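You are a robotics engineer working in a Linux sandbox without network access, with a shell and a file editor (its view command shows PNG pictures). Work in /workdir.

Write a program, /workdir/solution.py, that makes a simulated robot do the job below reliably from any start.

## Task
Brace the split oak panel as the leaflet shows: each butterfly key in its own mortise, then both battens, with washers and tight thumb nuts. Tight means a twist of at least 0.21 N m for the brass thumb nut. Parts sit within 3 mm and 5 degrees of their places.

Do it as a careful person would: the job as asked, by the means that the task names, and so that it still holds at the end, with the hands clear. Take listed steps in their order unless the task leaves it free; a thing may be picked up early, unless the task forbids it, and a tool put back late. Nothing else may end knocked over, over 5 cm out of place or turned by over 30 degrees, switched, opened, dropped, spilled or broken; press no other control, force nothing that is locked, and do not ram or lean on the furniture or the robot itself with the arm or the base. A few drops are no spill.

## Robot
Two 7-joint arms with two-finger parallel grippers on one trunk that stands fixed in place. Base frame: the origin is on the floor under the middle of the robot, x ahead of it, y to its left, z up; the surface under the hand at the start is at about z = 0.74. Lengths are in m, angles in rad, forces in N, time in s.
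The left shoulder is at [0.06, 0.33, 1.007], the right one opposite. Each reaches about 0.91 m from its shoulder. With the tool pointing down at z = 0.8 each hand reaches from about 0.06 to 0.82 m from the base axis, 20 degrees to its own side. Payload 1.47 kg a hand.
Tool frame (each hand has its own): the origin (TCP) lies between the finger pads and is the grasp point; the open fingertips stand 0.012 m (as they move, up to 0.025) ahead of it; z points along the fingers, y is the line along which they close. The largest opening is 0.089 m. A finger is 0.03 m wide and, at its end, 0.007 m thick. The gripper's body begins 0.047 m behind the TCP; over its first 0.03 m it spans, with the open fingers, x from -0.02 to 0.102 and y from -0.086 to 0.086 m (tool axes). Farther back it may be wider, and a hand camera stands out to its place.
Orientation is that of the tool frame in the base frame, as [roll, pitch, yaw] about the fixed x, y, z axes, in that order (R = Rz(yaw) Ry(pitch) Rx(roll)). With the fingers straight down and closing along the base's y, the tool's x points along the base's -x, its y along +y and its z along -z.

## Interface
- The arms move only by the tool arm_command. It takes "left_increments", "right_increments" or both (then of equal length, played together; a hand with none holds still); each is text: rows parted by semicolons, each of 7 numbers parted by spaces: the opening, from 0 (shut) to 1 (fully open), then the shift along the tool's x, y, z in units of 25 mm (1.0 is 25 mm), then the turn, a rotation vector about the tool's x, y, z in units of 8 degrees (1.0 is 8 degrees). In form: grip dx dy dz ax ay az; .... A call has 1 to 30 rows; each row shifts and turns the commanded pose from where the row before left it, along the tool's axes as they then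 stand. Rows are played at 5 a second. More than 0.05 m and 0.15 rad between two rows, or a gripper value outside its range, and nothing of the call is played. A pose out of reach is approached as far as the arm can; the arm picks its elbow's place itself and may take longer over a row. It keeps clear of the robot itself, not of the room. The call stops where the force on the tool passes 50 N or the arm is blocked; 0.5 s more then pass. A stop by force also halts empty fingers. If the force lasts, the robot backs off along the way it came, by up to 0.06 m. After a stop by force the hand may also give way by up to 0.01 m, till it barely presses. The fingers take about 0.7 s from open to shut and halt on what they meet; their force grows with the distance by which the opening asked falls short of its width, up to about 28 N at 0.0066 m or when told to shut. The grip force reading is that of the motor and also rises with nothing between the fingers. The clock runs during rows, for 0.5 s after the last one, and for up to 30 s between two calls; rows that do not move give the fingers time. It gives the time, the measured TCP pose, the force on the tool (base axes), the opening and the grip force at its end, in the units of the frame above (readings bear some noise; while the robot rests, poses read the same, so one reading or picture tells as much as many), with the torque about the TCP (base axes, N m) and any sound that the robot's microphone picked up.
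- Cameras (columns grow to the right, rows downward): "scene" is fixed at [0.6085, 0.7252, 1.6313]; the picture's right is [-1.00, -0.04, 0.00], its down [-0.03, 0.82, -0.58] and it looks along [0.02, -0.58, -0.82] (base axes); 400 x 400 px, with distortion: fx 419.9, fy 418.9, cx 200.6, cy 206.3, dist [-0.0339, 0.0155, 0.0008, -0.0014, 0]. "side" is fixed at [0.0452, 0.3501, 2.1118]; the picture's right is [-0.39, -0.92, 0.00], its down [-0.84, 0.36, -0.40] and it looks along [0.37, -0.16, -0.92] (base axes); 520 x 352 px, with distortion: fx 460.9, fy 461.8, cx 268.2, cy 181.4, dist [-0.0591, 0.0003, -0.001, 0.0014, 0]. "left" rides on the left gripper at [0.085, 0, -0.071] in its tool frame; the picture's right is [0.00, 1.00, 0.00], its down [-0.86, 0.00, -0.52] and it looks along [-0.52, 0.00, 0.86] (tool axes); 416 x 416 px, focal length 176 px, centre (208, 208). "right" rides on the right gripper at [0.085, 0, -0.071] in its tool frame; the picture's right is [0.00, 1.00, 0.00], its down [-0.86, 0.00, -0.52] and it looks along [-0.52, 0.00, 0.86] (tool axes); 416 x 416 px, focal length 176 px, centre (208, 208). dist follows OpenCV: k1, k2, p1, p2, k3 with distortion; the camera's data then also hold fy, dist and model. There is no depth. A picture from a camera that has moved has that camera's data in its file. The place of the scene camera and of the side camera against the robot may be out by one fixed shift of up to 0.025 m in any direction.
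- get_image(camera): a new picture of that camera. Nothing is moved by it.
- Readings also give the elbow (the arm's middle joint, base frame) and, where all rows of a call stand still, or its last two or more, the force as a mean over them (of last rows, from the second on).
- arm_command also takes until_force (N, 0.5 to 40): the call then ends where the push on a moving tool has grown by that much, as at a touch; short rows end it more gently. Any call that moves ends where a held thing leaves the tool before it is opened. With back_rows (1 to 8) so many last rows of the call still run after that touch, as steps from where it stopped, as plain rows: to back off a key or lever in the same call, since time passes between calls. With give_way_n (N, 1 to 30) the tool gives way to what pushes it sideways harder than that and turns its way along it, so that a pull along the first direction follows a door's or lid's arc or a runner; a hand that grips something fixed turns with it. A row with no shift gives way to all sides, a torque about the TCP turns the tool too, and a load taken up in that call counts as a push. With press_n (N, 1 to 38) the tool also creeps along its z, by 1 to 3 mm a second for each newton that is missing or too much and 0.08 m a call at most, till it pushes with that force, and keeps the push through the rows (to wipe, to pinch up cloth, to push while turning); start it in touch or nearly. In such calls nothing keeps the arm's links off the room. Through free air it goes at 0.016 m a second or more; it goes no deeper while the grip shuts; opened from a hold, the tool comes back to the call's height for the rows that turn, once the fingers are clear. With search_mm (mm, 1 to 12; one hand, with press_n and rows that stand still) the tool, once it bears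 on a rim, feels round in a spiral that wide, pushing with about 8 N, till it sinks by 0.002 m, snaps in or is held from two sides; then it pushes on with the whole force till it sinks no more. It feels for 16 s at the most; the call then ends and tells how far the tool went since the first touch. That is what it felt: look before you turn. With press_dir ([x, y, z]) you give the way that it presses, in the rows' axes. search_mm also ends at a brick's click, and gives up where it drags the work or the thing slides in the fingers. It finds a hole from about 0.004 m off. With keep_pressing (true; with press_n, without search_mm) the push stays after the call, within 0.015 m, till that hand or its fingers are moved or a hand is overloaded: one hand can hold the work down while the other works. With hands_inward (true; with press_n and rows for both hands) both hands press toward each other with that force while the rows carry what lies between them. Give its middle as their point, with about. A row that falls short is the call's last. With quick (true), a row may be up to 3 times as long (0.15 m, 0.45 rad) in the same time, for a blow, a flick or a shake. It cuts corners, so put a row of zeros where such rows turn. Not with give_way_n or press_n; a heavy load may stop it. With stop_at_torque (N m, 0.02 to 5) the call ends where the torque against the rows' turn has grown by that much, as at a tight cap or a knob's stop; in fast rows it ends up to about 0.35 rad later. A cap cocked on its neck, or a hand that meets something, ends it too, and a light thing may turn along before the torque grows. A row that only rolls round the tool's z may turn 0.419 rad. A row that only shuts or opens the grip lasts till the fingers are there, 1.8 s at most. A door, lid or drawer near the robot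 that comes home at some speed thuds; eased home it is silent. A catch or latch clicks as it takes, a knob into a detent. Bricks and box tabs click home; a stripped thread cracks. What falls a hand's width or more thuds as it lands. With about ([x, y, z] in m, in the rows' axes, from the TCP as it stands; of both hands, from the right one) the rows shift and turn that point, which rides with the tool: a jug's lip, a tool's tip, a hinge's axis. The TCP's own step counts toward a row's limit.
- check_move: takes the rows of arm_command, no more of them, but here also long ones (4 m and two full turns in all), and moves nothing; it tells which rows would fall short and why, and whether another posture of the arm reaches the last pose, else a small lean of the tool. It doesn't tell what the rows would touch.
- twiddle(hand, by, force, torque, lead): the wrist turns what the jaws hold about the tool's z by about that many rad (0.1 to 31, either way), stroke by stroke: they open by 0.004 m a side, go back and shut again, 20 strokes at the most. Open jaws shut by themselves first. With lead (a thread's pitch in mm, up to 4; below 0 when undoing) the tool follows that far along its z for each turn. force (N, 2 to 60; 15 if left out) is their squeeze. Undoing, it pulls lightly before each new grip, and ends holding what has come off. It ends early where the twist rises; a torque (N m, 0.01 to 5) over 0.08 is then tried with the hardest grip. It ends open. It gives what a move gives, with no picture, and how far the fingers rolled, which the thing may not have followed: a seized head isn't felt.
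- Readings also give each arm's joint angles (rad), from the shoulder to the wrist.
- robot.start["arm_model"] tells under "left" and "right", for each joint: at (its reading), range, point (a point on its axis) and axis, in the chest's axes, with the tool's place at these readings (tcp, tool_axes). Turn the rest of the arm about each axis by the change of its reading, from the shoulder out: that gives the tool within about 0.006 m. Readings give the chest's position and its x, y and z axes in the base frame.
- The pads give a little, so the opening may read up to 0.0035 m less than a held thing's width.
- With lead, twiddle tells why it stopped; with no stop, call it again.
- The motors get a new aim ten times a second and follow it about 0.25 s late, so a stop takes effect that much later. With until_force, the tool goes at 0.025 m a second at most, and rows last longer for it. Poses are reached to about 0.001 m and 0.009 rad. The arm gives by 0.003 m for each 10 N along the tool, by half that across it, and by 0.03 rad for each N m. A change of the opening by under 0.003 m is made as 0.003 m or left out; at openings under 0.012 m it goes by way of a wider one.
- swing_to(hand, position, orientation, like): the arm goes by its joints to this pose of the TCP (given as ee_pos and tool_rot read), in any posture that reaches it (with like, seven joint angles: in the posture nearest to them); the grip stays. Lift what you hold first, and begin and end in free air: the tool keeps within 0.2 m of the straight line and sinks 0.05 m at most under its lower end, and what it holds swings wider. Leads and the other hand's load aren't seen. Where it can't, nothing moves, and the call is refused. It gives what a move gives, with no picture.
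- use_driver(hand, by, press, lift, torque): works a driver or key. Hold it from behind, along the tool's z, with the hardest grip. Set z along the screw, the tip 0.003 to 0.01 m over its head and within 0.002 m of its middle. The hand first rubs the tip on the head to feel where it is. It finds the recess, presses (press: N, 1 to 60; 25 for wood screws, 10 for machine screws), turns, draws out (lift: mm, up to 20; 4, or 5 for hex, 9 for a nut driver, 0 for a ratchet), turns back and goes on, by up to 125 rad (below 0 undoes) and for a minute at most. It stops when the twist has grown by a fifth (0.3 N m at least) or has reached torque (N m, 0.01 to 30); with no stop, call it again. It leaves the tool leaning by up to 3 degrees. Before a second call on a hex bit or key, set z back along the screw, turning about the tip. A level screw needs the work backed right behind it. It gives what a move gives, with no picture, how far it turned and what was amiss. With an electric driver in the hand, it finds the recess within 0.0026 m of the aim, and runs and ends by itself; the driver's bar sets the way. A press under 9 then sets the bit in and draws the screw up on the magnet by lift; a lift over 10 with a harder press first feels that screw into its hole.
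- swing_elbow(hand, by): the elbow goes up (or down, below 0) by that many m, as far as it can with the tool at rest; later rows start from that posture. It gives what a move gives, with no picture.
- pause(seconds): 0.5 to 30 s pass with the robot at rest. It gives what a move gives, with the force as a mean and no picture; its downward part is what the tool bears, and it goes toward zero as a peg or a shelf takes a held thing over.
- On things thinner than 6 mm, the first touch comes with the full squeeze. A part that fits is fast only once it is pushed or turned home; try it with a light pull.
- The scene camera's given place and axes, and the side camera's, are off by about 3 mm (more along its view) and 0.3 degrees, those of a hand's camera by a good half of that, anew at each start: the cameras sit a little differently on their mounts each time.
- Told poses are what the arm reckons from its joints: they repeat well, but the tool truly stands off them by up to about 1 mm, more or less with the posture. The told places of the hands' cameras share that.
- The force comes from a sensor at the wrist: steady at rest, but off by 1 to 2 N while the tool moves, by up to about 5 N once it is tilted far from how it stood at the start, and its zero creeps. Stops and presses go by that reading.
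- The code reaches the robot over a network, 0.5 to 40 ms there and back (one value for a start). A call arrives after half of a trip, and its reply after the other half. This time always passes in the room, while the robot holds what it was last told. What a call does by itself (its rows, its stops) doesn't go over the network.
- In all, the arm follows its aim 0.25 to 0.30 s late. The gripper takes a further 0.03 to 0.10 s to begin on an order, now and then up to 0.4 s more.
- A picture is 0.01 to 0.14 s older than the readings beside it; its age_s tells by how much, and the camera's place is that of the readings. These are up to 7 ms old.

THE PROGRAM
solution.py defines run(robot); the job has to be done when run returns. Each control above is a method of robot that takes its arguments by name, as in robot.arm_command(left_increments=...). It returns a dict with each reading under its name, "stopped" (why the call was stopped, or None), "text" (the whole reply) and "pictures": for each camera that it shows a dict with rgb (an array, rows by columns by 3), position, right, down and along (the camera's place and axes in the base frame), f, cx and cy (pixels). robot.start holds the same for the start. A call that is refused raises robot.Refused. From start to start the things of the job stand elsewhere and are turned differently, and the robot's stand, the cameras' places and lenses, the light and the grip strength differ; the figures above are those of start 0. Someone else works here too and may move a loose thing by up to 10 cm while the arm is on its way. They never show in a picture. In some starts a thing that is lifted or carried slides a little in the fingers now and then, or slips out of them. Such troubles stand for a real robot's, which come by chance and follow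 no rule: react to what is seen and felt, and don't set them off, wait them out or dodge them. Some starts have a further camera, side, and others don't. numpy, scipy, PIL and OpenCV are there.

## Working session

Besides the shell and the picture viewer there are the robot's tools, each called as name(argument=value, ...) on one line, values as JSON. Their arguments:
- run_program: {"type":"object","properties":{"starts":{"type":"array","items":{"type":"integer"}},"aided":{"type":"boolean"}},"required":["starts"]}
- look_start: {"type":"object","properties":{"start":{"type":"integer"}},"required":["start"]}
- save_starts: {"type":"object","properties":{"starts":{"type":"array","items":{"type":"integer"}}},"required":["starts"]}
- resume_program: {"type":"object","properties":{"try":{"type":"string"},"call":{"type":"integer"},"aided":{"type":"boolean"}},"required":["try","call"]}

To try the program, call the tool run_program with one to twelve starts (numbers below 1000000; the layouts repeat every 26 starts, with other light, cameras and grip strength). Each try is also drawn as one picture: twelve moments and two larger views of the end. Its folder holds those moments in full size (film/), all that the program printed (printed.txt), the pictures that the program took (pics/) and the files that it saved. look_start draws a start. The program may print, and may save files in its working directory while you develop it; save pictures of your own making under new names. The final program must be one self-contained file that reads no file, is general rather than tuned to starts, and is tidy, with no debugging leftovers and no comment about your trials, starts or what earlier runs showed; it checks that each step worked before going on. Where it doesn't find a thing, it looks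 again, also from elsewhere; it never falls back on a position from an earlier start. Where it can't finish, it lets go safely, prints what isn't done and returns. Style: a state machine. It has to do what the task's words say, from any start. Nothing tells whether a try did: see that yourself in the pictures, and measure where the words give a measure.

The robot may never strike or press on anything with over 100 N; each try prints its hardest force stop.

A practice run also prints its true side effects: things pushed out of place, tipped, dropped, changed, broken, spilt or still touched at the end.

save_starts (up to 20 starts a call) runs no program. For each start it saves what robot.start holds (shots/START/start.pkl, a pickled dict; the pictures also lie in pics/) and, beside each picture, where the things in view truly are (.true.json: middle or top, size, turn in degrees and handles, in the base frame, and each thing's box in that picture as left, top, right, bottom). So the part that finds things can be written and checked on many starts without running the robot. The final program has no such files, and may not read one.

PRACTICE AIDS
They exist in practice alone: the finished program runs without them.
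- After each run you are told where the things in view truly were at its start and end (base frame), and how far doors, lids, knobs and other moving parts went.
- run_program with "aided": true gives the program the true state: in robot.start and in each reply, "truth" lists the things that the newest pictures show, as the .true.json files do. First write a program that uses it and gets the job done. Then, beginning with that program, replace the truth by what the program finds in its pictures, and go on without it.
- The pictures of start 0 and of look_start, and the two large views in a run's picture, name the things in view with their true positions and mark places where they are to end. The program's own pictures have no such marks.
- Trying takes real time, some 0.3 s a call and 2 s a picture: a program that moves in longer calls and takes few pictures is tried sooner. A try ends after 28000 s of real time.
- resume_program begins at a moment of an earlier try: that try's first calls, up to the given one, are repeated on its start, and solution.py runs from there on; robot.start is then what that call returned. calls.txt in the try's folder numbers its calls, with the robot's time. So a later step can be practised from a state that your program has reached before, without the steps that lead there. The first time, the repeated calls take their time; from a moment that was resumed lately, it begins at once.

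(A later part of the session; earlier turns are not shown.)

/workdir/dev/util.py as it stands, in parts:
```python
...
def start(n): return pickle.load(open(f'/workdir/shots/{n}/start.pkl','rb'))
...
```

```bash
cd /workdir; for s in 1 2 4 9; do echo "=== $s"; grep PRINT runs/017_start$s/log.txt | cut -c1-150 | head -24; tail -1 runs/017_start$s/log.txt | cut -c1-100; done
```

```text
=== 1
  97.0 #53 PRINT pick: the fingers closed to 0 mm, which is not the small key
 250.8 #158 PRINT set_down: INJECTED drop of extra large key
 321.6 #208 PRINT fit: INJECTED drop of batten
 722.0 #484 PRINT fit: INJECTED drop of thumb nut
 834.0 #539 PRINT fit: the thumb nut slipped from the left hand
 887.2 #569 PRINT fit: INJECTED drop of thumb nut
1081.7 #683 PRINT fit: INJECTED drop of thumb nut
1347.7 #829 PRINT pick: the left hand did not get where it was sent (out of reach)
1512.0 #923     SWING l swing_to [-0.28, -0.4, -0.27, 2.19, -0.11, 1.34, -0.51] -> [-0.55, -0.38, -0
=== 2
 176.1 #113 PRINT fit: INJECTED drop of medium key
 245.6 #153 PRINT inspect: the left hand did not get where it was sent (out of reach)
 302.5 #182 PRINT fit: INJECTED drop of medium key
 356.8 #211 PRINT fit: INJECTED drop of medium key
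 492.0 #285 PRINT set_down: INJECTED drop of small key
 752.1 #462 PRINT fit: INJECTED drop of washer
 816.7 #508 PRINT choose: there is no room to grip the washer
 845.3 #526 PRINT choose: there is no room to grip the washer
 876.1 #543 PRINT choose: there is no room to grip the washer
 905.7 #559 PRINT choose: there is no room to grip the washer
 936.5 #576 PRINT choose: there is no room to grip the washer
 967.8 #593 PRINT choose: there is no room to grip the washer
 997.5 #609 PRINT choose: there is no room to grip the washer
1027.3 #625 PRINT choose: there is no room to grip the washer
1057.3 #641 PRINT choose: there is no room to grip the washer
1087.3 #657 PRINT choose: there is no room to grip the washer
1117.2 #673 PRINT choose: there is no room to grip the washer
1146.9 #689 PRINT choose: there is no room to grip the washer
1176.1 #705 PRINT choose: there is no room to grip the washer
1205.9 #721 PRINT choose: there is no room to grip the washer
1235.4 #737 PRINT choose: there is no room to grip the washer
1265.5 #753 PRINT choose: there is no room to grip the washer
1296.4 #770 PRINT choose: there is no room to grip the washer
1327.4 #787 PRINT choose: there is no room to grip the washer
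1399.5 #824     SWING r swing_to [-0.14, -0.42, -0.38, 2.19, -0.16, 1.35, -0.45] -> [-0.55, -0.38, -
=== 4
 105.3 #58 PRINT fit: INJECTED drop of small key
 182.1 #108 PRINT fit: INJECTED drop of large key
 250.8 #153 PRINT fit: INJECTED drop of medium key
 360.8 #221 PRINT fit: the extra large key slipped from the left hand
 513.5 #327 PRINT pick: the fingers closed to 0 mm, which is not the washer
 876.9 #549 PRINT fit: INJECTED drop of thumb nut
1228.5 #748 PRINT set_down: INJECTED drop of thumb nut
1243.1 #761 PRINT inspect: the left hand did not get where it was sent (out of reach)
1570.8 #941     SWING r swing_to [-0.34, -0.39, -0.22, 2.19, -0.09, 1.34, -0.53] -> [-0.54, -0.38, -
=== 9
  94.6 #56 PRINT fit: INJECTED drop of extra large key
 270.6 #160 PRINT fit: INJECTED drop of large key
 326.2 #196 PRINT choose: there is no room to grip the medium key
 361.0 #218 PRINT pick: the left hand did not get where it was sent (out of reach)
 403.7 #242 PRINT fit: INJECTED drop of medium key
 479.9 #296 PRINT fit: INJECTED drop of batten
 712.0 #452 PRINT fit: INJECTED drop of washer
 820.2 #530 PRINT fit: the thumb nut slipped from the left hand
 874.5 #559 PRINT set_down: the thumb nut slipped from the left hand
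1685.9 #994     SWING l swing_to [-0.33, -0.39, -0.24, 2.19, -0.09, 1.34, -0.52] -> [-0.55, -0.38, -
```

```bash
cd /workdir; dev/lg 017_start1 1325 1352 260; echo; dev/lg 017_start2 225 248 260; echo; dev/lg 017_start4 1225 1245 260; echo; dev/lg 017_start9 335 363 260
```

```text
1333.1 #821     r arm_com {'until_force': 3.0} pos [398.6   0.4 767.6] w 27.3 F [ 0.7 -0.1  0.2] Tz 0.020 yaw -2.620 j7 -0.48 STOP stopped in row 7 (right hand): the force on the tool changed by as muc 
1334.0 #822     r arm_com {} pos [398.5   0.4 767.5] w 37.1 F [ 0.7 -0.2  0.1] Tz 0.020 yaw -2.620 j7 -0.48  
1334.9 #823 CHOOSE right 
1334.9 #823 PICK right 
1340.8 #825     SWING r swing_to [-0.08, -0.43, -0.44, 2.18, -0.18, 1.35, -0.44] -> [-0.55, -0.39, -0.05, 2.19, -0.02, 1.34, -0.59] tool moved [-1.  -1.   0.3] None 1.3s
1345.5 #827   sight thumb nut ('0.97', array([-1., -0.]))
1347.7 #829   grip thumb nut [399.6   1.5 748. ] tilt 0 yaw 0 sc 0.00 l w28 t0.00 r0.00 skew0.00 u0 d6.5 o18 c0.06 thumb nut on the far stud of the second batten
1347.7 #829 PRINT pick: the left hand did not get where it was sent (out of reach)
1347.7 #829 RECOVER left 
1348.7 #830     l arm_com {} pos [375.8  26.2 824.6] w 56.3 F [ 0.4 -0.4  0.2] Tz 0.010 yaw 2.343 j7 -1.67  
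1350.0 #831 CHOOSE left 
1350.0 #831 PICK left 

 228.7 #142     SWING l swing_elbow [2.03, -0.51, -1.46, 2.41, 2.48, -0.92, -2.38] -> [2.02, -0.22, -1.61, 2.36, 2.83, -0.8, -2.78] tool moved [-0.1 -0.2 -0.5] None 1.2s
 234.3 #145     SWING l swing_elbow [2.48, -0.38, -2.02, 2.18, 2.69, -0.85, -0.46] -> [2.6, -0.31, -2.17, 2.17, 2.79, -0.83, -0.57] tool moved [ 0.1  0.1 -0.1] None 1.0s
 239.2 #148     SWING l swing_elbow [2.31, -0.62, -1.71, 2.22, 2.38, -0.97, -1.6] -> [2.66, -0.29, -2.25, 2.17, 2.83, -0.81, -2.06] tool moved [ 0.2 -0.4  0.4] None 1.3s
 243.8 #151     SWING l swing_elbow [2.28, -0.84, -1.57, 2.26, 2.18, -1.13, -2.91] -> [2.29, -0.7, -1.65, 2.24, 2.3, -1.03, -3.02] tool moved [ 0.1 -0.1  0.3] None 1.0s
 245.6 #153 PRINT inspect: the left hand did not get where it was sent (out of reach)
 245.6 #153 RECOVER left 
 245.6 #153 CHOOSE left 
 245.6 #153 SEARCH left 

1228.5 #748     l arm_com {} pos [711.6 297.9 967.1] w 0.0 F [1.4 0.6 0.9] Tz -0.110 yaw 3.090 j7 -2.35  
1228.5 #748 PRINT set_down: INJECTED drop of thumb nut
1228.5 #748 RECOVER left 
1229.5 #749     l arm_com {} pos [711.6 297.9 967.1] w 9.9 F [1.6 0.5 0.9] Tz -0.100 yaw 3.090 j7 -2.35  
1230.6 #750 CHOOSE left 
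1230.6 #750 SEARCH left 
1234.3 #752     SWING l swing_elbow [-0.4, 0.74, 0.83, 1.39, 2.29, -0.78, -2.56] -> [-0.32, 0.69, 0.68, 1.36, 2.45, -0.74, -2.66] tool moved [ 0.2 -0.4 -0.2] None 0.9s
1237.0 #755     SWING l swing_elbow [-0.46, 0.36, 0.7, 1.83, 2.58, -0.55, -2.64] -> [-0.46, 0.36, 0.7, 1.83, 2.58, -0.55, -2.64] tool moved [ 0.1 -0.   0.2] None 0.8s
1237.0 #756   leads [[658.0, 221.0], [745.0, 548.0], [745.0, 431.0]]
1237.0 #756 SEARCH left 
1237.0 #756   leads [[658.0, 221.0], [745.0, 548.0], [745.0, 431.0]]
1237.0 #756 INSPECT left 
1239.9 #758     SWING l swing_elbow [-0.13, 0.56, 0.52, 1.8, 2.32, -0.4, -2.39] -> [-0.13, 0.56, 0.51, 1.8, 2.32, -0.4, -2.38] tool moved [-0.3  0.3 -0.2] None 0.8s
1243.1 #761 PRINT inspect: the left hand did not get where it was sent (out of reach)
1243.1 #761 RECOVER left 
1243.8 #762     l arm_com {} pos [634.9 226.3 834.4] w 88.7 F [0.6 0.2 0. ] Tz -0.040 yaw 2.196 j7 -3.06  
1244.8 #763 CHOOSE left 
1244.8 #763 SEARCH left 
1244.8 #763   leads [[745.0, 548.0], [745.0, 431.0]]
1244.8 #763 INSPECT left 

 337.4 #205     SWING l swing_elbow [0.11, 0.86, -0.31, 1.22, 0.38, 0.57, -0.21] -> [0.11, 0.86, -0.31, 1.22, 0.38, 0.57, -0.21] tool moved [-0.3 -0.1  0.1] None 0.8s
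 350.5 #212     SWING l swing_elbow [0.19, 0.85, -0.39, 1.33, 0.56, 0.45, 0.41] -> [0.11, 0.83, -0.28, 1.34, 0.4, 0.42, 0.5] tool moved [-0.  -0.  -0.1] None 0.9s
 355.6 #215     SWING l swing_elbow [0.26, 0.97, -0.48, 1.31, 0.78, 0.4, 1.74] -> [-0.02, 0.89, -0.08, 1.36, 0.15, 0.29, 2.11] tool moved [0.4 0.1 0.1] None 1.3s
 355.6 #216   found medium key [880.3 413.2 751. ] tilt 0 yaw -59 sc 0.59 truth [('keym', 881, 413, 751, 32.0, 0)]
 355.6 #216 CHOOSE left 
 355.6 #216 PICK left 
 361.0 #218   grip medium key [880.3 413.2 751. ] tilt 0 yaw -59 sc 0.59 l w53 t0.60 r-0.00 skew0.25 u-7 d9.7 o15 c3.01 STAGE
 361.0 #218 PRINT pick: the left hand did not get where it was sent (out of reach)
 361.0 #218 RECOVER left 
 361.0 #218 CHOOSE left 
 361.0 #218 PICK left 
```

```bash
cd /workdir; dev/lg 017_start2 130 226 230; echo; dev/lg 017_start4 1195 1230 230; echo; python3 - <<'E'
import pickle
S=pickle.load(open('shots/0/start.pkl','rb'))
import pprint; pprint.pprint(S['arm_model']['left'],width=200)
E
```

```text
 131.1 #82     l arm_com {'until_force': 12.0} pos [602.4 438.4 783.7] w 64.0 F [0. 0. 0.] Tz -0.010 yaw -1.424 j7 1.37  
 131.1 #82   grip large key [602.6 437.9 751. ] tilt 0 yaw 8 sc 0.75 l w64 t0.00 r0.00 skew0.00 u0 d2.0 o18 c0.09 large key
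 131.1 #82 FIT left large key
 137.7 #84   fit measure_hold [  0.2  -1.3  -0.5 -12.6   1.4   1.5] match 0.82 seen 0.25
 137.7 #84   fit measure_hold [ 0.1 -2.8  0.4 -0.1  3.   2.5] match 0.77 seen 0.27
 137.7 #84   fit measure_hold [-0.1 -4.9  0.7  9.1 -0.8 -0.2] match 0.58 seen 0.27
 138.7 #86   fit measure_panel [-2.6  0.9  0.5  1.7  2.1 18.9] match 0.94 seen 0.70
 142.7 #91   settled [-0.2 -0.4  0.7] [-2.2 -4.6 -0.1] goal [562.6 152.9 806.6]
 144.0 #92     l arm_com {'until_force': 4.0} pos [561.9 152.4 802.5] w 64.0 F [-0.2  0.2  0.3] Tz -0.020 yaw 1.581 j7 -1.10 STOP stopped in row 4 (left hand): the force on the tool changed by as much 
 151.0 #93     l arm_com {'press_n': 10.0, 'search_mm': 3} pos [563.6 153.9 792.4] w 64.0 F [-0.3  0.3  0.9] Tz -0.030 yaw 1.589 j7 -1.09 STOP stopped in row 4 (left hand): it sank and bears again, or is held from ['the left tool 
 151.8 #94     l arm_com {'until_force': 4.0} pos [563.6 153.9 792.4] w 64.0 F [-0.2  0.2  1.5] Tz -0.020 yaw 1.589 j7 -1.09  
 153.1 #95     l arm_com {'press_n': 10.0} pos [563.7 153.9 792.3] w 64.0 F [-3.5  1.5  9. ] Tz -0.020 yaw 1.587 j7 -1.10  
 154.5 #96     l arm_com {} pos [563.4 153.9 792.2] w 74.1 F [ 0.1 -0.3  0.1] Tz -0.010 yaw 1.591 j7 -1.09  
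 156.2 #98 CHECK left large key
 159.8 #101   shows 0.57 large key [562.4 153.7 772.9] truth [('keyl', 564, 153, 772, -90.0, 0)]
 159.8 #101 CHOOSE left 
 159.8 #101 PICK left 
 162.6 #103   sight medium key ('0.53', array([ 0.5, -1.5]))
 165.6 #105   shows 0.73 medium key [375.1 348.4 751. ] truth [('keym', 375, 350, 751, 51.0, 0)]
 168.1 #108   settled [ 0.   0.9 -0.1] [ 1.6 -2.  -4.2] goal [375.1 348.4 796.4]
 169.9 #109     l arm_com {'until_force': 4.0} pos [375.1 347.7 774. ] w 70.7 F [ 0.1 -0.1  0.4] Tz 0.000 yaw -2.219 j7 0.82  
 171.4 #110     l arm_com {} pos [375.  347.7 774.1] w 53.3 F [ 0.  -0.2  0.2] Tz 0.000 yaw -2.219 j7 0.82  
 172.7 #111     l arm_com {'until_force': 12.0} pos [375.7 348.1 785.7] w 53.3 F [ 0.3 -0.3 -0.1] Tz 0.000 yaw -2.219 j7 0.80  
 172.7 #111   grip medium key [375.1 348.4 751. ] tilt 0 yaw 143 sc 0.71 l w53 t0.00 r0.00 skew0.00 u0 d2.0 o18 c0.10 medium key
 172.7 #111 FIT left medium key
 176.1 #113     l arm_com {} pos [360.5 299.7 832.9] w 0.0 F [ 0.3 -0.1 -0.2] Tz -0.010 yaw -2.702 j7 0.42  
 176.1 #113 PRINT fit: INJECTED drop of medium key
 176.1 #113 RECOVER left 
 177.1 #114     l arm_com {} pos [360.5 299.7 832.8] w 9.9 F [ 0.3 -0.2  0. ] Tz -0.010 yaw -2.702 j7 0.42  
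 178.0 #115 CHOOSE left 
 178.0 #115 SEARCH left 
 183.0 #119   leads [[366.0, 311.0], [204.0, 263.0], [336.0, 86.0]]
 183.0 #119 SEARCH left 
 183.0 #119   leads [[366.0, 311.0], [204.0, 263.0], [336.0, 86.0]]
 183.0 #119 INSPECT left 
 201.5 #129     SWING l swing_elbow [-0.47, -0.43, 0.56, 2.76, 0.32, 0.78, 1.95] -> [-0.29, -0.39, 0.38, 2.77, 0.21, 0.75, 2.04] tool moved [ 0.1 -0.1  0.1] None 1.0s
 201.5 #130   found medium key [368.6 309.8 752. ] tilt 90 yaw 154 sc 0.52 truth [('keym', 369, 310, 752, -73.0, 90)]
 201.5 #130   found small key [363.2 312.2 750.4] tilt 90 yaw -26 sc 0.37 truth [('keym', 369, 310, 752, -73.0, 90)]
 201.5 #130 CHOOSE left 
 201.5 #130 PICK left 
 207.4 #132   settled [0.1 0.4 0.1] [ 0.5 -2.   4.3] goal [369.9 312.5 792.1]
 209.4 #133     l arm_com {'until_force': 4.0} pos [370.2 312.3 767.8] w 70.7 F [-0.2 -0.1  0.4] Tz 0.000 yaw -2.022 j7 0.53  
 211.1 #134     l arm_com {} pos [370.1 312.3 767.9] w 52.8 F [-0.1  0.   0.2] Tz 0.000 yaw -2.022 j7 0.53  
 212.2 #135     l arm_com {'until_force': 12.0} pos [370.7 312.5 779.6] w 52.8 F [ 0.1  0.  -0.1] Tz -0.010 yaw -2.022 j7 0.56  
 212.2 #135   grip medium key [368.6 309.8 752. ] tilt 90 yaw 154 sc 0.52 l w53 t-0.45 r0.00 skew0.00 u7 d7.9 o18 c1.88 STAGE
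 212.2 #135 SET_DOWN left 
 212.2 #135   landing lean [0.0, 1.0, 0.0] medium key [380.  240.  759.8] tilt 7 yaw 120 sc 0.00
 219.1 #137     SWING l swing_elbow [1.97, 0.86, -0.63, 2.67, 1.91, -0.47, 0.1] -> [1.5, 0.69, -0.26, 2.7, 1.64, -0.8, 0.26] tool moved [-0.1  0.2  0.5] None 1.2s
 221.0 #138     l arm_com {'until_force': 3.0} pos [366.4 232.7 764.2] w 52.8 F [ 0.2 -0.2  1.1] Tz -0.030 yaw -2.619 j7 0.34 STOP stopped in row 7 (left hand): the force on the tool changed by as much 
 222.0 #139     l arm_com {} pos [366.4 232.8 764.2] w 63.2 F [0.  0.  0.3] Tz 0.010 yaw -2.620 j7 0.34  
 222.9 #140 CHOOSE left 
 222.9 #140 SEARCH left 
 222.9 #140   leads [[380.0, 240.0]]
 222.9 #140 INSPECT left 

1195.2 #734 CHECK left thumb nut on the far stud of the second batten
1197.8 #737   shows 0.63 thumb nut [630.9 109.8 803.5] truth [('nutb', 631, 110, 804, 98.0, 0)]
1197.8 #737 CHOOSE left 
1197.8 #737 PICK left 
1203.7 #739   sight thumb nut ('0.94', array([ 1., -1.]))
1210.1 #741     SWING l swing_elbow [-0.52, 1.22, 0.84, 1.36, 0.15, 0.0, -1.13] -> [-0.23, 1.05, 0.43, 1.23, 1.24, 0.22, -1.84] tool moved [0.4 0.2 0.1] None 1.7s
1210.1 #742   shows 0.80 thumb nut [866.7 280.2 748. ] truth [('nutb', 867, 281, 748, 121.0, 0)]
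1211.3 #743   settled [ 0.1 -0.1 -0.4] [-3.5 -3.   1.8] goal [860.1 284.  785.3]
1212.6 #744     l arm_com {'until_force': 4.0} pos [860.2 284.4 769.8] w 46.2 F [0.4 0.2 0.6] Tz -0.080 yaw 2.615 j7 -1.95  
1213.8 #745     l arm_com {} pos [860.  284.2 769.5] w 27.5 F [0.2 0.2 0.4] Tz -0.070 yaw 2.615 j7 -1.95  
1215.1 #746     l arm_com {'until_force': 12.0} pos [859.7 283.6 781.1] w 27.5 F [ 0.2  0.3 -0.2] Tz -0.080 yaw 2.613 j7 -1.93  
1215.1 #746   grip thumb nut [866.7 280.2 748. ] tilt 0 yaw 0 sc 0.82 l w28 t1.00 r-0.00 skew0.00 u-12 d8.0 o18 c2.47 STAGE
1215.1 #746 SET_DOWN left 
1215.1 #746   landing lean [0.0, 1.0, 0.0] thumb nut [700. 300. 748.] tilt 0 yaw 30 sc 0.00
1228.5 #748     l arm_com {} pos [711.6 297.9 967.1] w 0.0 F [1.4 0.6 0.9] Tz -0.110 yaw 3.090 j7 -2.35  
1228.5 #748 PRINT set_down: INJECTED drop of thumb nut
1228.5 #748 RECOVER left 
1229.5 #749     l arm_com {} pos [711.6 297.9 967.1] w 9.9 F [1.6 0.5 0.9] Tz -0.100 yaw 3.090 j7 -2.35  

{'at': [0.66288, -0.35151, -0.26232, 2.09248, -0.09076, 1.39068, -2.70893],
 'axis': [[0.0, 0.0, -1.0], [0.6154, 0.7882, 0.0], [0.2714, -0.2119, -0.9389], [0.4024, 0.9111, -0.0893], [-0.8932, 0.4121, 0.1797], [0.4189, 0.908, -0.0001], [0.0005, -0.0001, 1.0]],
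 'point': [[0.06, 0.33, 0.0], [0.06, 0.33, 0.0], [-0.0195, 0.3921, 0.2751], [0.0264, 0.3735, 0.2925], [0.3479, 0.233, 0.3069], [0.3479, 0.233, 0.3069], [0.4168, 0.2011, 0.2099]],
 'range': [[-3.05433, 3.05433], [-2.02458, 2.05949], [-3.05433, 3.05433], [-0.05236, 3.15905], [-3.05433, 3.05433], [-1.65806, 3.10669], [-3.05433, 3.05433]],
 'slides': [False, False, False, False, False, False, False],
 'tcp': [0.4168, 0.2011, 0.0601],
 'tool_axes': [[-1.0, -0.0005, 0.0005], [-0.0005, 1.0, 0.0001], [-0.0005, 0.0001, -1.0]]}
```

```bash
cd /workdir; tail -5 runs/017_start1/calls.txt | cut -c1-200; sed -n 826,832p runs/017_start1/calls.txt | cut -c1-700; echo; sed -n 216,220p runs/017_start9/calls.txt | cut -c1-900; cat dev/t_joints.py | head -60
```

```text
919 1505.5 s get_image
920 1506.2 s arm_command
921 1507.2 s arm_command
922 1510.9 s arm_command
923 1512.0 s swing_to
826 1345.5 s arm_command
827 1345.5 s get_image
828 1347.0 s arm_command
829 1347.7 s arm_command
830 1348.7 s arm_command
831 1350.0 s arm_command
832 1354.1 s arm_command

216 355.6 s get_image
217 359.9 s arm_command
218 361.0 s arm_command
219 366.8 s arm_command
220 368.5 s swing_elbow
import sys,pickle,glob; sys.path.insert(0,'dev')
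import numpy as np
np.set_printoptions(precision=2,suppress=True,linewidth=200)
for run in sys.argv[1:]:
    print(run)
    for g in sorted(glob.glob(f'runs/{run}/s_*.pkl')):
        D=pickle.load(open(g,'rb')); r=D['readings']
        print(g[-17:-4],D['hand'][0],*[f"{h[0]} {np.array(r[h+'_ee_pos'])} {np.array(r[h+'_joint angles'])} {r[h+'_elbow'][2]:.2f}" for h in('left','right')])
```

```bash
cd /workdir; for s in 1 4 9; do echo "== $s"; grep -E "TIGHTEN|twiddle|stop_at_torque': 0.25" runs/017_start$s/log.txt | cut -c1-250 | sed -e 's/pos \[[^]]*\]//' -e 's/F \[[^]]*\]//' | head -14; done; awk '/THREAD/{c++} c==1' runs/017_start1/log.txt | head -60 | cut -c1-220
```

```text
== 1
 678.5 #457 TIGHTEN left thumb nut on the near stud of the first batten
 696.1 #462     l twiddle {'by': 3.0, 'force': 25, 'torque': 0.27, 'lead': 1.0}  w 42.9  Tz 0.000 yaw 2.194 j7 -0.17 STOP the twist at the wrist rose to the torque asked for ['fingers rolled: 0.471']
 701.6 #467     l arm_com {'stop_at_torque': 0.25}  w 27.3  Tz -0.140 yaw 2.240 j7 -0.12 STOP stopped in row 7 (left hand): the torque grew by the amount asked; the 
1038.5 #658 TIGHTEN left thumb nut on the far stud of the first batten
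1054.5 #663     l twiddle {'by': 3.0, 'force': 25, 'torque': 0.27, 'lead': 1.0}  w 42.3  Tz 0.010 yaw 2.526 j7 -0.02 STOP the twist at the wrist rose to the torque asked for ['fingers rolled: 0.524']
1058.6 #667     l arm_com {'stop_at_torque': 0.25}  w 27.3  Tz -0.150 yaw 2.502 j7 -0.04 STOP stopped in row 3 (left hand): the torque grew by the amount asked; the 
1282.5 #795 TIGHTEN right thumb nut on the near stud of the second batten
1299.3 #801     r twiddle {'by': 3.0, 'force': 25, 'torque': 0.27, 'lead': 1.0}  w 42.3  Tz 0.010 yaw -2.491 j7 -0.27 STOP the twist at the wrist rose to the torque asked for ['fingers rolled: 0.017']
1306.9 #806     r arm_com {'stop_at_torque': 0.25}  w 27.3  Tz 0.000 yaw -2.507 j7 -0.28 STOP stopped in row 16 (right hand): the torque grew by the amount asked; t 
1476.9 #904 TIGHTEN left thumb nut on the far stud of the second batten
1492.8 #909     l twiddle {'by': 3.0, 'force': 25, 'torque': 0.27, 'lead': 1.0}  w 42.3  Tz 0.010 yaw 2.608 j7 -0.21 STOP the twist at the wrist rose to the torque asked for ['fingers rolled: 0.017']
1500.8 #914     l arm_com {'stop_at_torque': 0.25}  w 27.3  Tz -0.100 yaw 2.594 j7 -0.22 STOP stopped in row 13 (left hand): the torque grew by the amount asked; th 
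== 4
 822.3 #520 TIGHTEN right thumb nut on the near stud of the second batten
 838.0 #525     r twiddle {'by': 3.0, 'force': 25, 'torque': 0.27, 'lead': 1.0}  w 41.5  Tz -0.010 yaw -2.390 j7 -0.13 STOP the twist at the wrist rose to the torque asked for ['fingers rolled: 0.017']
 844.4 #530     r arm_com {'stop_at_torque': 0.25}  w 27.2  Tz -0.100 yaw -2.404 j7 -0.15 STOP stopped in row 8 (right hand): the torque grew by the amount asked; th 
1013.2 #633 TIGHTEN left thumb nut on the near stud of the first batten
1030.0 #639     l twiddle {'by': 3.0, 'force': 25, 'torque': 0.27, 'lead': 1.0}  w 41.5  Tz -0.020 yaw 1.922 j7 -0.35 STOP the twist at the wrist rose to the torque asked for ['fingers rolled: 0.367']
1034.6 #644     l arm_com {'stop_at_torque': 0.25}  w 27.9  Tz -0.150 yaw 2.248 j7 -0.05 STOP stopped in row 3 (left hand): the torque grew by the amount asked; the 
1155.3 #721 TIGHTEN left thumb nut on the far stud of the second batten
1185.2 #726     l twiddle {'by': 3.0, 'force': 25, 'torque': 0.27, 'lead': 1.0}  w 42.5  Tz -0.020 yaw 1.945 j7 -0.72 STOP the twist at the wrist rose to the torque asked for ['fingers rolled: 1.414']
1193.1 #732     l arm_com {'stop_at_torque': 0.25}  w 27.2  Tz -0.120 yaw 2.476 j7 -0.22 STOP stopped in row 10 (left hand): the torque grew by the amount asked; th 
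1536.3 #921 TIGHTEN right thumb nut on the far stud of the first batten
1553.8 #927     r twiddle {'by': 3.0, 'force': 25, 'torque': 0.27, 'lead': 1.0}  w 42.5  Tz -0.030 yaw -2.707 j7 -0.06 STOP the twist at the wrist rose to the torque asked for ['fingers rolled: 0.541']
1559.0 #932     r arm_com {'stop_at_torque': 0.25}  w 27.2  Tz -0.080 yaw -2.702 j7 -0.06 STOP stopped in row 4 (right hand): the torque grew by the amount asked; th 
== 9
1125.8 #690 TIGHTEN left thumb nut on the near stud of the first batten
1142.6 #695     l twiddle {'by': 3.0, 'force': 25, 'torque': 0.27, 'lead': 1.0}  w 42.2  Tz 0.020 yaw 2.362 j7 -0.10 STOP the twist at the wrist rose to the torque asked for ['fingers rolled: 0.471']
1148.3 #700     l arm_com {'stop_at_torque': 0.25}  w 27.2  Tz -0.070 yaw 2.371 j7 -0.09 STOP stopped in row 6 (left hand): the torque grew by the amount asked; the 
1278.5 #777 TIGHTEN left thumb nut on the far stud of the first batten
1294.8 #783     l twiddle {'by': 3.0, 'force': 25, 'torque': 0.27, 'lead': 1.0}  w 41.6  Tz 0.010 yaw 2.428 j7 -0.17 STOP the twist at the wrist rose to the torque asked for ['fingers rolled: 0.175']
1301.3 #788     l arm_com {'stop_at_torque': 0.25}  w 27.2  Tz -0.070 yaw 2.477 j7 -0.12 STOP stopped in row 7 (left hand): the torque grew by the amount asked; the 
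1422.0 #857 TIGHTEN left thumb nut on the near stud of the second batten
1441.0 #863     l twiddle {'by': 3.0, 'force': 25, 'torque': 0.27, 'lead': 1.0}  w 41.6  Tz 0.010 yaw 1.915 j7 -0.30 STOP the twist at the wrist rose to the torque asked for ['fingers rolled: 0.96']
1450.4 #869     l arm_com {'stop_at_torque': 0.25}  w 27.2  Tz 0.020 yaw 1.905 j7 -0.32 STOP stopped in row 17 (left hand): the torque grew by the amount asked; th 
1579.5 #944 TIGHTEN left thumb nut on the far stud of the second batten
1595.5 #949     l twiddle {'by': 3.0, 'force': 25, 'torque': 0.27, 'lead': 1.0}  w 41.6  Tz 0.010 yaw 2.414 j7 -0.45 STOP the twist at the wrist rose to the torque asked for ['fingers rolled: 0.367']
1606.5 #955     l arm_com {'stop_at_torque': 0.25}  w 27.2  Tz 0.150 yaw 2.468 j7 -0.40  
1623.0 #960     l twiddle {'by': 3.0, 'force': 25, 'torque': 0.27, 'lead': 1.0}  w 42.2  Tz 0.010 yaw 2.409 j7 -0.45 STOP the twist at the wrist rose to the torque asked for ['fingers rolled: 0.367']
1632.0 #965     l arm_com {'stop_at_torque': 0.25}  w 27.2  Tz 0.160 yaw 2.470 j7 -0.40  
 586.5 #405 THREAD left 
 588.2 #406     l arm_com {} pos [494.7  -9.9 828.7] w 38.0 F [ 0.4 -0.3 -0.3] Tz 0.010 yaw 2.343 j7 -0.04  
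 591.7 #409   settled [ 0.2 -0.2  0.7] [1.6 0.  3.2] goal [495.9 -10.1 831.2]
 592.6 #410     l arm_com {} pos [495.1 -10.2 830.9] w 28.1 F [-2.  -0.8  0.3] Tz 0.000 yaw -1.650 j7 2.09  
 596.7 #411     l arm_com {'press_n': 4.0, 'stop_at_torque': 0.1} pos [495.4  -9.9 830.3] w 28.1 F [-2.3  0.4  3. ] Tz 0.040 yaw 0.136 j7 -2.08  
 598.1 #412     l arm_com {} pos [495.5  -9.8 830.4] w 38.0 F [ 0.1 -0.2 -0.2] Tz 0.020 yaw 0.136 j7 -2.08  
 602.5 #415   settled [ 0.6 -0.7  0.1] [ 1.6 -2.   6. ] goal [495.9 -10.1 830.5]
 603.4 #416     l arm_com {} pos [495.5 -10.2 830.3] w 28.1 F [-0.1 -0.1  0.1] Tz -0.010 yaw -1.814 j7 1.94  
 607.6 #417     l arm_com {'press_n': 4.0, 'stop_at_torque': 0.1} pos [495.7 -10.2 829.6] w 28.1 F [-1.   0.9  2.7] Tz 0.030 yaw -0.037 j7 -2.23  
 608.6 #418     l arm_com {} pos [495.9 -10.4 827.5] w 38.0 F [ 0.3 -0.2 -0.2] Tz 0.010 yaw -0.037 j7 -2.23  
 613.0 #421   settled [ 0.1  0.1 -0.1] [ 4.6 -2.  -2. ] goal [495.9 -10.1 829.7]
 613.9 #422     l arm_com {} pos [495.8 -10.  829.6] w 27.5 F [-0.2  0.  -0.1] Tz -0.010 yaw -1.834 j7 1.93  
 618.0 #423     l arm_com {'press_n': 4.0, 'stop_at_torque': 0.1} pos [495.  -10.1 828.6] w 27.3 F [-2.8  1.1  3.4] Tz 0.040 yaw -0.063 j7 -2.25  
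 619.4 #424     l arm_com {} pos [495.  -10.  828.6] w 37.7 F [ 0.3 -0.2 -0.3] Tz 0.000 yaw -0.065 j7 -2.25  
 623.9 #427   settled [-0.9  0.4 -0.8] [3.6 0.  1. ] goal [495.9 -10.1 829. ]
 624.8 #428     l arm_com {} pos [496.  -10.5 829.8] w 27.5 F [ 1.  -1.5  1.4] Tz 0.000 yaw -1.838 j7 1.93  
 628.5 #429     l arm_com {'press_n': 4.0, 'stop_at_torque': 0.1} pos [496.3 -10.2 828.9] w 27.5 F [ 0.6 -0.6  2.2] Tz 0.020 yaw -0.054 j7 -2.24  
 629.4 #430     l arm_com {} pos [495.8 -10.  827.3] w 38.0 F [ 0.2 -0.1 -0.2] Tz 0.010 yaw -0.053 j7 -2.24  
 633.2 #432   settled [ 0.1 -0.2 -0.1] [ 3.6  4.  -0. ] goal [495.9 -10.1 828.3]
 634.1 #433     l arm_com {} pos [496.1 -10.3 828.1] w 27.5 F [ 0.5 -0.2 -0.1] Tz 0.000 yaw -1.845 j7 1.92  
 638.7 #434     l arm_com {'press_n': 4.0, 'stop_at_torque': 0.1} pos [495.5 -10.3 827.4] w 27.5 F [-1.6  1.7  4.8] Tz 0.020 yaw -0.068 j7 -2.25  
 640.1 #435     l arm_com {} pos [495.5 -10.3 827.4] w 38.0 F [ 0.1 -0.2 -0.2] Tz 0.000 yaw -0.072 j7 -2.25  
 643.7 #437   settled [-0.4 -0.3  0.6] [-0.4  9.   3. ] goal [495.9 -10.1 827.6]
 644.9 #438     l arm_com {} pos [495.7 -10.5 828.4] w 27.5 F [ 1.  -0.7 -0.2] Tz 0.010 yaw -1.852 j7 1.93  
 649.5 #439     l arm_com {'press_n': 4.0, 'stop_at_torque': 0.1} pos [495.6 -10.2 827. ] w 27.3 F [-1.1  0.8  3.1] Tz 0.030 yaw -0.070 j7 -2.24  
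 650.5 #440     l arm_com {} pos [495.6 -10.4 825.3] w 37.7 F [ 0.4 -0.2  0. ] Tz 0.000 yaw -0.072 j7 -2.24  
 654.9 #443   settled [-0.4 -0.4  0. ] [-1.6 -2.   3. ] goal [495.9 -10.1 826.9]
 655.8 #444     l arm_com {} pos [495.6 -10.5 826.9] w 28.1 F [ 0.3 -0.3 -0.1] Tz 0.000 yaw -1.857 j7 1.91  
 660.0 #445     l arm_com {'press_n': 4.0, 'stop_at_torque': 0.1} pos [495.9 -10.2 826. ] w 28.1 F [-1.6  1.1  2.9] Tz 0.040 yaw -0.074 j7 -2.25  
 660.9 #446     l arm_com {} pos [495.9 -10.3 823.9] w 38.0 F [ 0.4 -0.5 -0.1] Tz 0.000 yaw -0.076 j7 -2.24  
 665.3 #449   settled [-0.3 -0.6 -0.1] [-1.6  2.   7. ] goal [495.9 -10.1 826.2]
 666.2 #450     l arm_com {} pos [495.6 -10.7 826.1] w 27.3 F [ 0.3 -0.1  0. ] Tz -0.020 yaw -1.863 j7 1.91  
 670.5 #451     l arm_com {'press_n': 4.0, 'stop_at_torque': 0.1} pos [496.1 -10.4 825.4] w 27.3 F [-0.1  0.9  3.4] Tz 0.020 yaw -0.076 j7 -2.25  
 671.4 #452     l arm_com {} pos [494.9 -10.7 823.2] w 37.7 F [ 0.3  0.  -0.1] Tz 0.000 yaw -0.077 j7 -2.25  
 675.8 #455   settled [-0.6  0.2  0.1] [-3.6  1.   6. ] goal [495.9 -10.1 825.4]
 676.7 #456     l arm_com {} pos [495.8  -9.6 825.7] w 28.1 F [1.5 0.4 0.3] Tz 0.010 yaw -1.863 j7 1.90  
 678.5 #457     l arm_com {'press_n': 4.0, 'stop_at_torque': 0.1} pos [496.3 -10.6 825.2] w 27.5 F [ 2.2 -0.2 -0.2] Tz -0.040 yaw 2.843 j7 0.44 STOP stopped in row 6 (left hand): the torque grew by the amount asked; the 
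 678.5 #457 TIGHTEN left thumb nut on the near stud of the first batten
 679.4 #458     l arm_com {} pos [496.2 -10.6 825.1] w 37.7 F [ 0.4 -0.1 -0.2] Tz 0.010 yaw 2.843 j7 0.44  
 681.3 #460   settled [0.1 0.2 0.3] [-3.6 -4.  -2. ] goal [495.9 -10.1 825.2]
 682.2 #461     l arm_com {} pos [495.6 -10.3 825.5] w 28.1 F [-0.4 -1.5  0. ] Tz -0.010 yaw 2.404 j7 0.02  
 696.1 #462     l twiddle {'by': 3.0, 'force': 25, 'torque': 0.27, 'lead': 1.0} pos [495.6 -10.2 825.5] w 42.9 F [ 0.4 -0.2 -0.2] Tz 0.000 yaw 2.194 j7 -0.17 STOP the twist at the wrist rose to the torque asked for ['fin
 696.8 #463     l arm_com {} pos [495.6 -10.2 825.5] w 37.7 F [ 0.3 -0.2 -0.2] Tz 0.010 yaw 2.194 j7 -0.17  
 698.5 #465   settled [-0.4  0.2  0.2] [ 3.6 -2.   0. ] goal [495.9 -10.1 825.2]
 699.4 #466     l arm_com {} pos [495.5 -10.  825.5] w 27.5 F [ 0.1 -0.6  0.1] Tz -0.130 yaw 2.362 j7 -0.01  
 701.6 #467     l arm_com {'stop_at_torque': 0.25} pos [495.5  -9.9 825.5] w 27.3 F [ 0.8 -0.5 -0.2] Tz -0.140 yaw 2.240 j7 -0.12 STOP stopped in row 7 (left hand): the torque grew by the amount asked; the 
 702.5 #468     l arm_com {} pos [495.5 -10.  825.5] w 37.7 F [ 0.2 -0.3 -0.2] Tz -0.010 yaw 2.250 j7 -0.11  
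 703.5 #469 CHECK left thumb nut on the near stud of the first batten
 703.5 #470   look 102 check
 706.1 #472   look 103 checkD
 706.1 #472   shows 0.82 thumb nut [495.9 -10.1 804. ] truth [('nutb', 496, -10, 804, -156.0, 0)]
 706.1 #472 CHOOSE left 
 706.1 #472 PICK left 
 708.9 #474   look 104 pickD
 708.9 #474   sight thumb nut ('0.97', array([0., 0.]))
 711.7 #476   look 105 pick
 711.7 #476   shows 0.80 thumb nut [ 397.8 -201.1  748. ] truth [('nutb', 399, -201, 748, 109.0, 0)]
 714.3 #479   settled [-0.3 -0.8  0.9] [ 5.6 -1.   3.8] goal [ 397.8 -201.1  784.1]
 715.8 #480     l arm_com {'until_force': 4.0} pos [ 398.1 -200.7  767.3] w 45.5 F [ 0.4 -0.1  0. ] Tz 0.010 yaw 2.095 j7 0.10  
 717.0 #481     l arm_com {} pos [ 398.1 -200.6  767.4] w 27.3 F [ 0.5 -0.3  0.2] Tz 0.010 yaw 2.095 j7 0.10  
```

```bash
cd /workdir; dev/lg 017_start9 1572 1680 240 | grep -v settled; grep -A1 -B1 "stop_at_torque': 0.25" runs/017_start4/log.txt | cut -c1-170; cat dev/x_nut.py; ls runs/017_start9 | grep -v "^v_" | head -80 | tr '\n' ' '
```

```text
1572.3 #940     l arm_com {} pos [630.8 209.8 824.8] w 37.8 F [ 0.8 -0.8 -1.3] Tz 0.000 yaw 0.451 j7 -2.25  
1577.1 #943     l arm_com {} pos [631.2 210.6 825. ] w 28.2 F [ 0.6 -1.  -0.8] Tz -0.010 yaw -1.330 j7 1.89  
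1579.5 #944     l arm_com {'press_n': 4.0, 'stop_at_torque': 0.1} pos [631.6 210.  823.6] w 27.5 F [ 1.2 -0.5 -1.2] Tz -0.030 yaw 2.962 j7 0.06 STOP stopped in row 7 (left hand): the torque grew by the amount asked; the 
1579.5 #944 TIGHTEN left thumb nut on the far stud of the second batten
1580.5 #945     l arm_com {} pos [631.8 209.9 824.6] w 37.8 F [ 0.3 -0.6 -1.1] Tz 0.010 yaw 2.961 j7 0.06  
1583.5 #948     l arm_com {} pos [631.3 210.2 824.7] w 27.2 F [ 0.6 -1.  -1.1] Tz -0.010 yaw 2.898 j7 -0.00  
1595.5 #949     l twiddle {'by': 3.0, 'force': 25, 'torque': 0.27, 'lead': 1.0} pos [630.8 210.3 824.8] w 41.6 F [ 0.4 -0.9 -0.9] Tz 0.010 yaw 2.414 j7 -0.45 STOP the twist at the wrist rose to the torque asked for ['fingers rolled: 0.367']
1596.8 #950     l arm_com {} pos [630.8 210.3 824.8] w 37.8 F [ 0.5 -1.1 -1. ] Tz 0.010 yaw 2.414 j7 -0.45  
1600.3 #954     l arm_com {} pos [631.5 209.9 825.1] w 27.5 F [-0.3 -3.2 -0.9] Tz 0.060 yaw 2.865 j7 -0.04  
1606.5 #955     l arm_com {'stop_at_torque': 0.25} pos [631.2 209.9 825.2] w 27.2 F [-2.1 -2.5 -0.3] Tz 0.150 yaw 2.468 j7 -0.40  
1607.4 #956     l arm_com {} pos [631.3 210.4 824.3] w 37.8 F [ 0.8 -0.8 -1. ] Tz 0.020 yaw 2.468 j7 -0.40  
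1610.4 #959     l arm_com {} pos [631.3 210.2 824.3] w 27.5 F [-0.1 -2.5 -0.8] Tz 0.000 yaw 2.857 j7 -0.04  
1623.0 #960     l twiddle {'by': 3.0, 'force': 25, 'torque': 0.27, 'lead': 1.0} pos [631.  209.9 823. ] w 42.2 F [ 0.5 -1.1 -1.1] Tz 0.010 yaw 2.409 j7 -0.45 STOP the twist at the wrist rose to the torque asked for ['fingers rolled: 0.367']
1623.9 #961     l arm_com {} pos [631.  209.9 823. ] w 38.4 F [ 0.4 -1.1 -1.2] Tz 0.010 yaw 2.409 j7 -0.45  
1626.7 #964     l arm_com {} pos [630.9 210.3 824.7] w 27.5 F [-1.6 -2.7 -0.8] Tz 0.070 yaw 2.864 j7 -0.03  
1632.0 #965     l arm_com {'stop_at_torque': 0.25} pos [631.2 210.3 824.6] w 27.2 F [ 0.6 -0.9 -1.2] Tz 0.160 yaw 2.470 j7 -0.40  
1633.0 #966     l arm_com {} pos [631.2 210.3 824.6] w 37.8 F [ 0.6 -1.1 -1.2] Tz 0.020 yaw 2.461 j7 -0.41  
1635.5 #969     l arm_com {} pos [631.4 210.2 825.2] w 27.5 F [ 0.3 -1.2 -1.2] Tz -0.040 yaw 2.873 j7 -0.02  
1644.3 #970     l twiddle {'by': 3.0, 'force': 25, 'torque': 0.27, 'lead': 1.0} pos [630.5 209.8 824.7] w 41.6 F [ 0.5 -0.9 -1.2] Tz 0.010 yaw -0.124 j7 -2.77  ['fingers rolled: 3.002']
1645.0 #971     l arm_com {} pos [630.5 209.7 824.7] w 37.8 F [ 0.5 -1.  -1.2] Tz 0.010 yaw -0.124 j7 -2.77  
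1648.8 #974     l arm_com {} pos [631.5 210.  825.4] w 28.2 F [ 0.3 -1.4 -0.4] Tz 0.140 yaw 2.648 j7 -0.23  
1654.1 #975     l arm_com {'stop_at_torque': 0.25} pos [631.3 210.1 825.4] w 28.2 F [ 0.6 -0.8 -1. ] Tz 0.230 yaw 2.254 j7 -0.60  
1655.1 #976     l arm_com {} pos [631.3 210.1 825.4] w 38.1 F [ 0.6 -1.  -1.1] Tz 0.020 yaw 2.245 j7 -0.61  
1657.8 #979     l arm_com {} pos [631.4 210.2 824.9] w 27.5 F [ 0.3 -2.  -1.1] Tz -0.050 yaw 2.859 j7 -0.04  
1666.6 #980     l twiddle {'by': 3.0, 'force': 25, 'torque': 0.27, 'lead': 1.0} pos [631.5 210.1 825.1] w 41.6 F [ 0.6 -1.1 -1.3] Tz 0.010 yaw -0.140 j7 -2.79  ['fingers rolled: 3.002']
1667.3 #981     l arm_com {} pos [631.5 210.1 825.1] w 37.8 F [ 0.6 -1.1 -1.4] Tz 0.010 yaw -0.140 j7 -2.79  
1671.1 #984     l arm_com {} pos [630.5 210.5 824.5] w 28.2 F [ 0.3 -0.9 -1.4] Tz -0.080 yaw 2.652 j7 -0.23  
1674.9 #985     l arm_com {'stop_at_torque': 0.25} pos [630.7 210.7 823.7] w 27.2 F [ 0.2 -0.6 -1.5] Tz -0.070 yaw 2.421 j7 -0.44 STOP stopped in row 13 (left hand): the torque grew by the amount asked; th 
1675.8 #986     l arm_com {} pos [630.8 210.6 823.9] w 37.1 F [ 0.8 -1.  -1.3] Tz 0.010 yaw 2.421 j7 -0.44  
1676.9 #987 CHECK left thumb nut on the far stud of the second batten
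1679.7 #990   shows 0.73 thumb nut [631.4 210.4 803.5] truth [('nutb', 632, 210, 804, 95.0, 0)]
1679.7 #990 CHOOSE left 
1679.7 #990 FINISH left 
 842.0 #529     r arm_com {} pos [494.9 109.7 826.4] w 27.5 F [-0.4  0.  -0.4] Tz -0.070 yaw -2.259 j7 -0.02  
 844.4 #530     r arm_com {'stop_at_torque': 0.25} pos [494.8 109.7 826.4] w 27.2 F [-0.2  0.6 -0.7] Tz -0.100 yaw -2.404 j7 -0.15 STOP stopped in row 8 (right hand): the
 845.4 #531     r arm_com {} pos [494.8 109.7 826.4] w 37.7 F [ 0.2  0.2 -0.7] Tz -0.010 yaw -2.395 j7 -0.14  
--
1033.6 #643     l arm_com {} pos [495.2 -60.7 825.1] w 27.9 F [0.7 0.1 0.4] Tz -0.020 yaw 2.268 j7 -0.03  
1034.6 #644     l arm_com {'stop_at_torque': 0.25} pos [495.2 -60.6 825.1] w 27.9 F [0.6 0.  0. ] Tz -0.150 yaw 2.248 j7 -0.05 STOP stopped in row 3 (left hand): the torq
1035.6 #645     l arm_com {} pos [495.1 -60.6 825. ] w 38.1 F [ 0.2  0.  -0.1] Tz -0.020 yaw 2.248 j7 -0.05  
--
1189.5 #731     l arm_com {} pos [631.5 109.7 824.3] w 27.9 F [1.2 1.5 0.3] Tz 0.080 yaw 2.660 j7 -0.05  
1193.1 #732     l arm_com {'stop_at_torque': 0.25} pos [631.2 109.7 824.3] w 27.2 F [0.5 0.3 0.4] Tz -0.120 yaw 2.476 j7 -0.22 STOP stopped in row 10 (left hand): the tor
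1194.1 #733     l arm_com {} pos [631.3 109.7 824.2] w 37.7 F [0.5 0.4 0. ] Tz -0.030 yaw 2.484 j7 -0.21  
--
1557.4 #931     r arm_com {} pos [631.9 -59.3 826.7] w 27.2 F [ 0.8 -1.1 -0.3] Tz -0.030 yaw -2.646 j7 -0.01  
1559.0 #932     r arm_com {'stop_at_torque': 0.25} pos [632.  -59.2 826.6] w 27.2 F [-0.1 -0.9 -0.5] Tz -0.080 yaw -2.702 j7 -0.06 STOP stopped in row 4 (right hand): the
1560.2 #933     r arm_com {} pos [632.  -59.1 826.6] w 37.7 F [-0.3 -0.5 -0.6] Tz -0.030 yaw -2.702 j7 -0.06  
def run(robot):
    J,_=restored(robot); h=J.hand; h.held=None
    seat=(J.panel@J.place.seat)[:3,3]
    def nut(tag):
        r=h.call('get_image',camera=h.name)
        t=min([t for t in r['truth'] if 'thumb' in t['name']],key=lambda t:np.linalg.norm(np.array(t['centre'][:2])-seat[:2]))
        _log('   NUT',tag,t['centre'],t['yaw'],t.get('tilt'),{k:v for k,v in t.items() if k not in('name','centre','yaw','tilt','size','foot_top_z','box')})
    roll=lambda a: np.array([0,0,0,0,0,a])
    nut('start')
    J.round_nut(J.place.slide,2.3)
    for k in range(12):
        h.open_to(0.0)
        y0=h.turn
        st=h.play([roll(0.41)]*11,press_n=4,stop_at_torque=0.1)
        nut('stroke %d %s'%(k,st))
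        if st: break
        h.open_to(NUT.width+0.008)
        h.play([roll(-0.41)]*11)
        t=h.tool; h.settle(tool_pose((*seat[:2],t[2,3]),yaw_and_lean(t)[0]),within=0.0006,tries=1)
    for rep in range(3):
        J.round_nut(0.0,0.5+rep*0.13); nut('open')
        h.open_to(0.0); nut('shut')
        for k in range(7):
            h.play([roll(0.04)],stop_at_torque=2.0); nut('step')
    J.round_nut(0.0,0.0); nut('open')
    h.call("twiddle", hand=h.name, by=2.0, force=20, torque=0.27, lead=THREAD_PITCH_MM); nut('twiddled')
    for tq in (0.22,0.26,0.30):
        J.round_nut(0.0,0.0); h.open_to(0.0); h.play([roll(0.02)]*25,stop_at_torque=tq); nut('stop %.2f'%tq)
    J.let_go()
calls.txt film film.png log.txt pics printed.txt s_0044_choose.pkl.gz s_0056_recover.pkl.gz s_0058_choose.pkl.gz s_0072_choose.pkl.gz s_0077_set_down.pkl.gz s_0081_choose.pkl.gz s_0095_choose.pkl.gz s_0122_choose.pkl.gz s_0148_choose.pkl.gz s_0160_recover.pkl.gz s_0162_choose.pkl.gz s_0176_choose.pkl.gz s_0196_choose.pkl.gz s_0196_recover.pkl.gz s_0198_choose.pkl.gz s_0216_choose.pkl.gz s_0218_choose.pkl.gz s_0218_recover.pkl.gz s_0225_set_down.pkl.gz s_0230_choose.pkl.gz s_0242_recover.pkl.gz s_0244_choose.pkl.gz s_0261_choose.pkl.gz s_0284_choose.pkl.gz s_0296_recover.pkl.gz s_0298_choose.pkl.gz s_0312_choose.pkl.gz s_0317_set_down.pkl.gz s_0321_choose.pkl.gz s_0332_choose.pkl.gz s_0355_choose.pkl.gz s_0384_choose.pkl.gz s_0411_choose.pkl.gz s_0441_choose.pkl.gz s_0452_recover.pkl.gz s_0454_choose.pkl.gz s_0470_choose.pkl.gz s_0495_choose.pkl.gz s_0520_choose.pkl.gz s_0530_recover.pkl.gz s_0532_choose.pkl.gz s_0549_choose.pkl.gz s_0558_set_down.pkl.gz s_0559_recover.pkl.gz s_0561_choose.pkl.gz s_0578_choose.pkl.gz s_0587_set_down.pkl.gz s_0591_choose.pkl.gz s_0604_choose.pkl.gz s_0610_set_down.pkl.gz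 s_0614_choose.pkl.gz s_0624_choose.pkl.gz s_0642_thread.pkl.gz s_0705_choose.pkl.gz s_0727_thread.pkl.gz s_0793_choose.pkl.gz s_0811_thread.pkl.gz s_0874_choose.pkl.gz s_0897_thread.pkl.gz s_0990_choose.pkl.gz solution.py 
```

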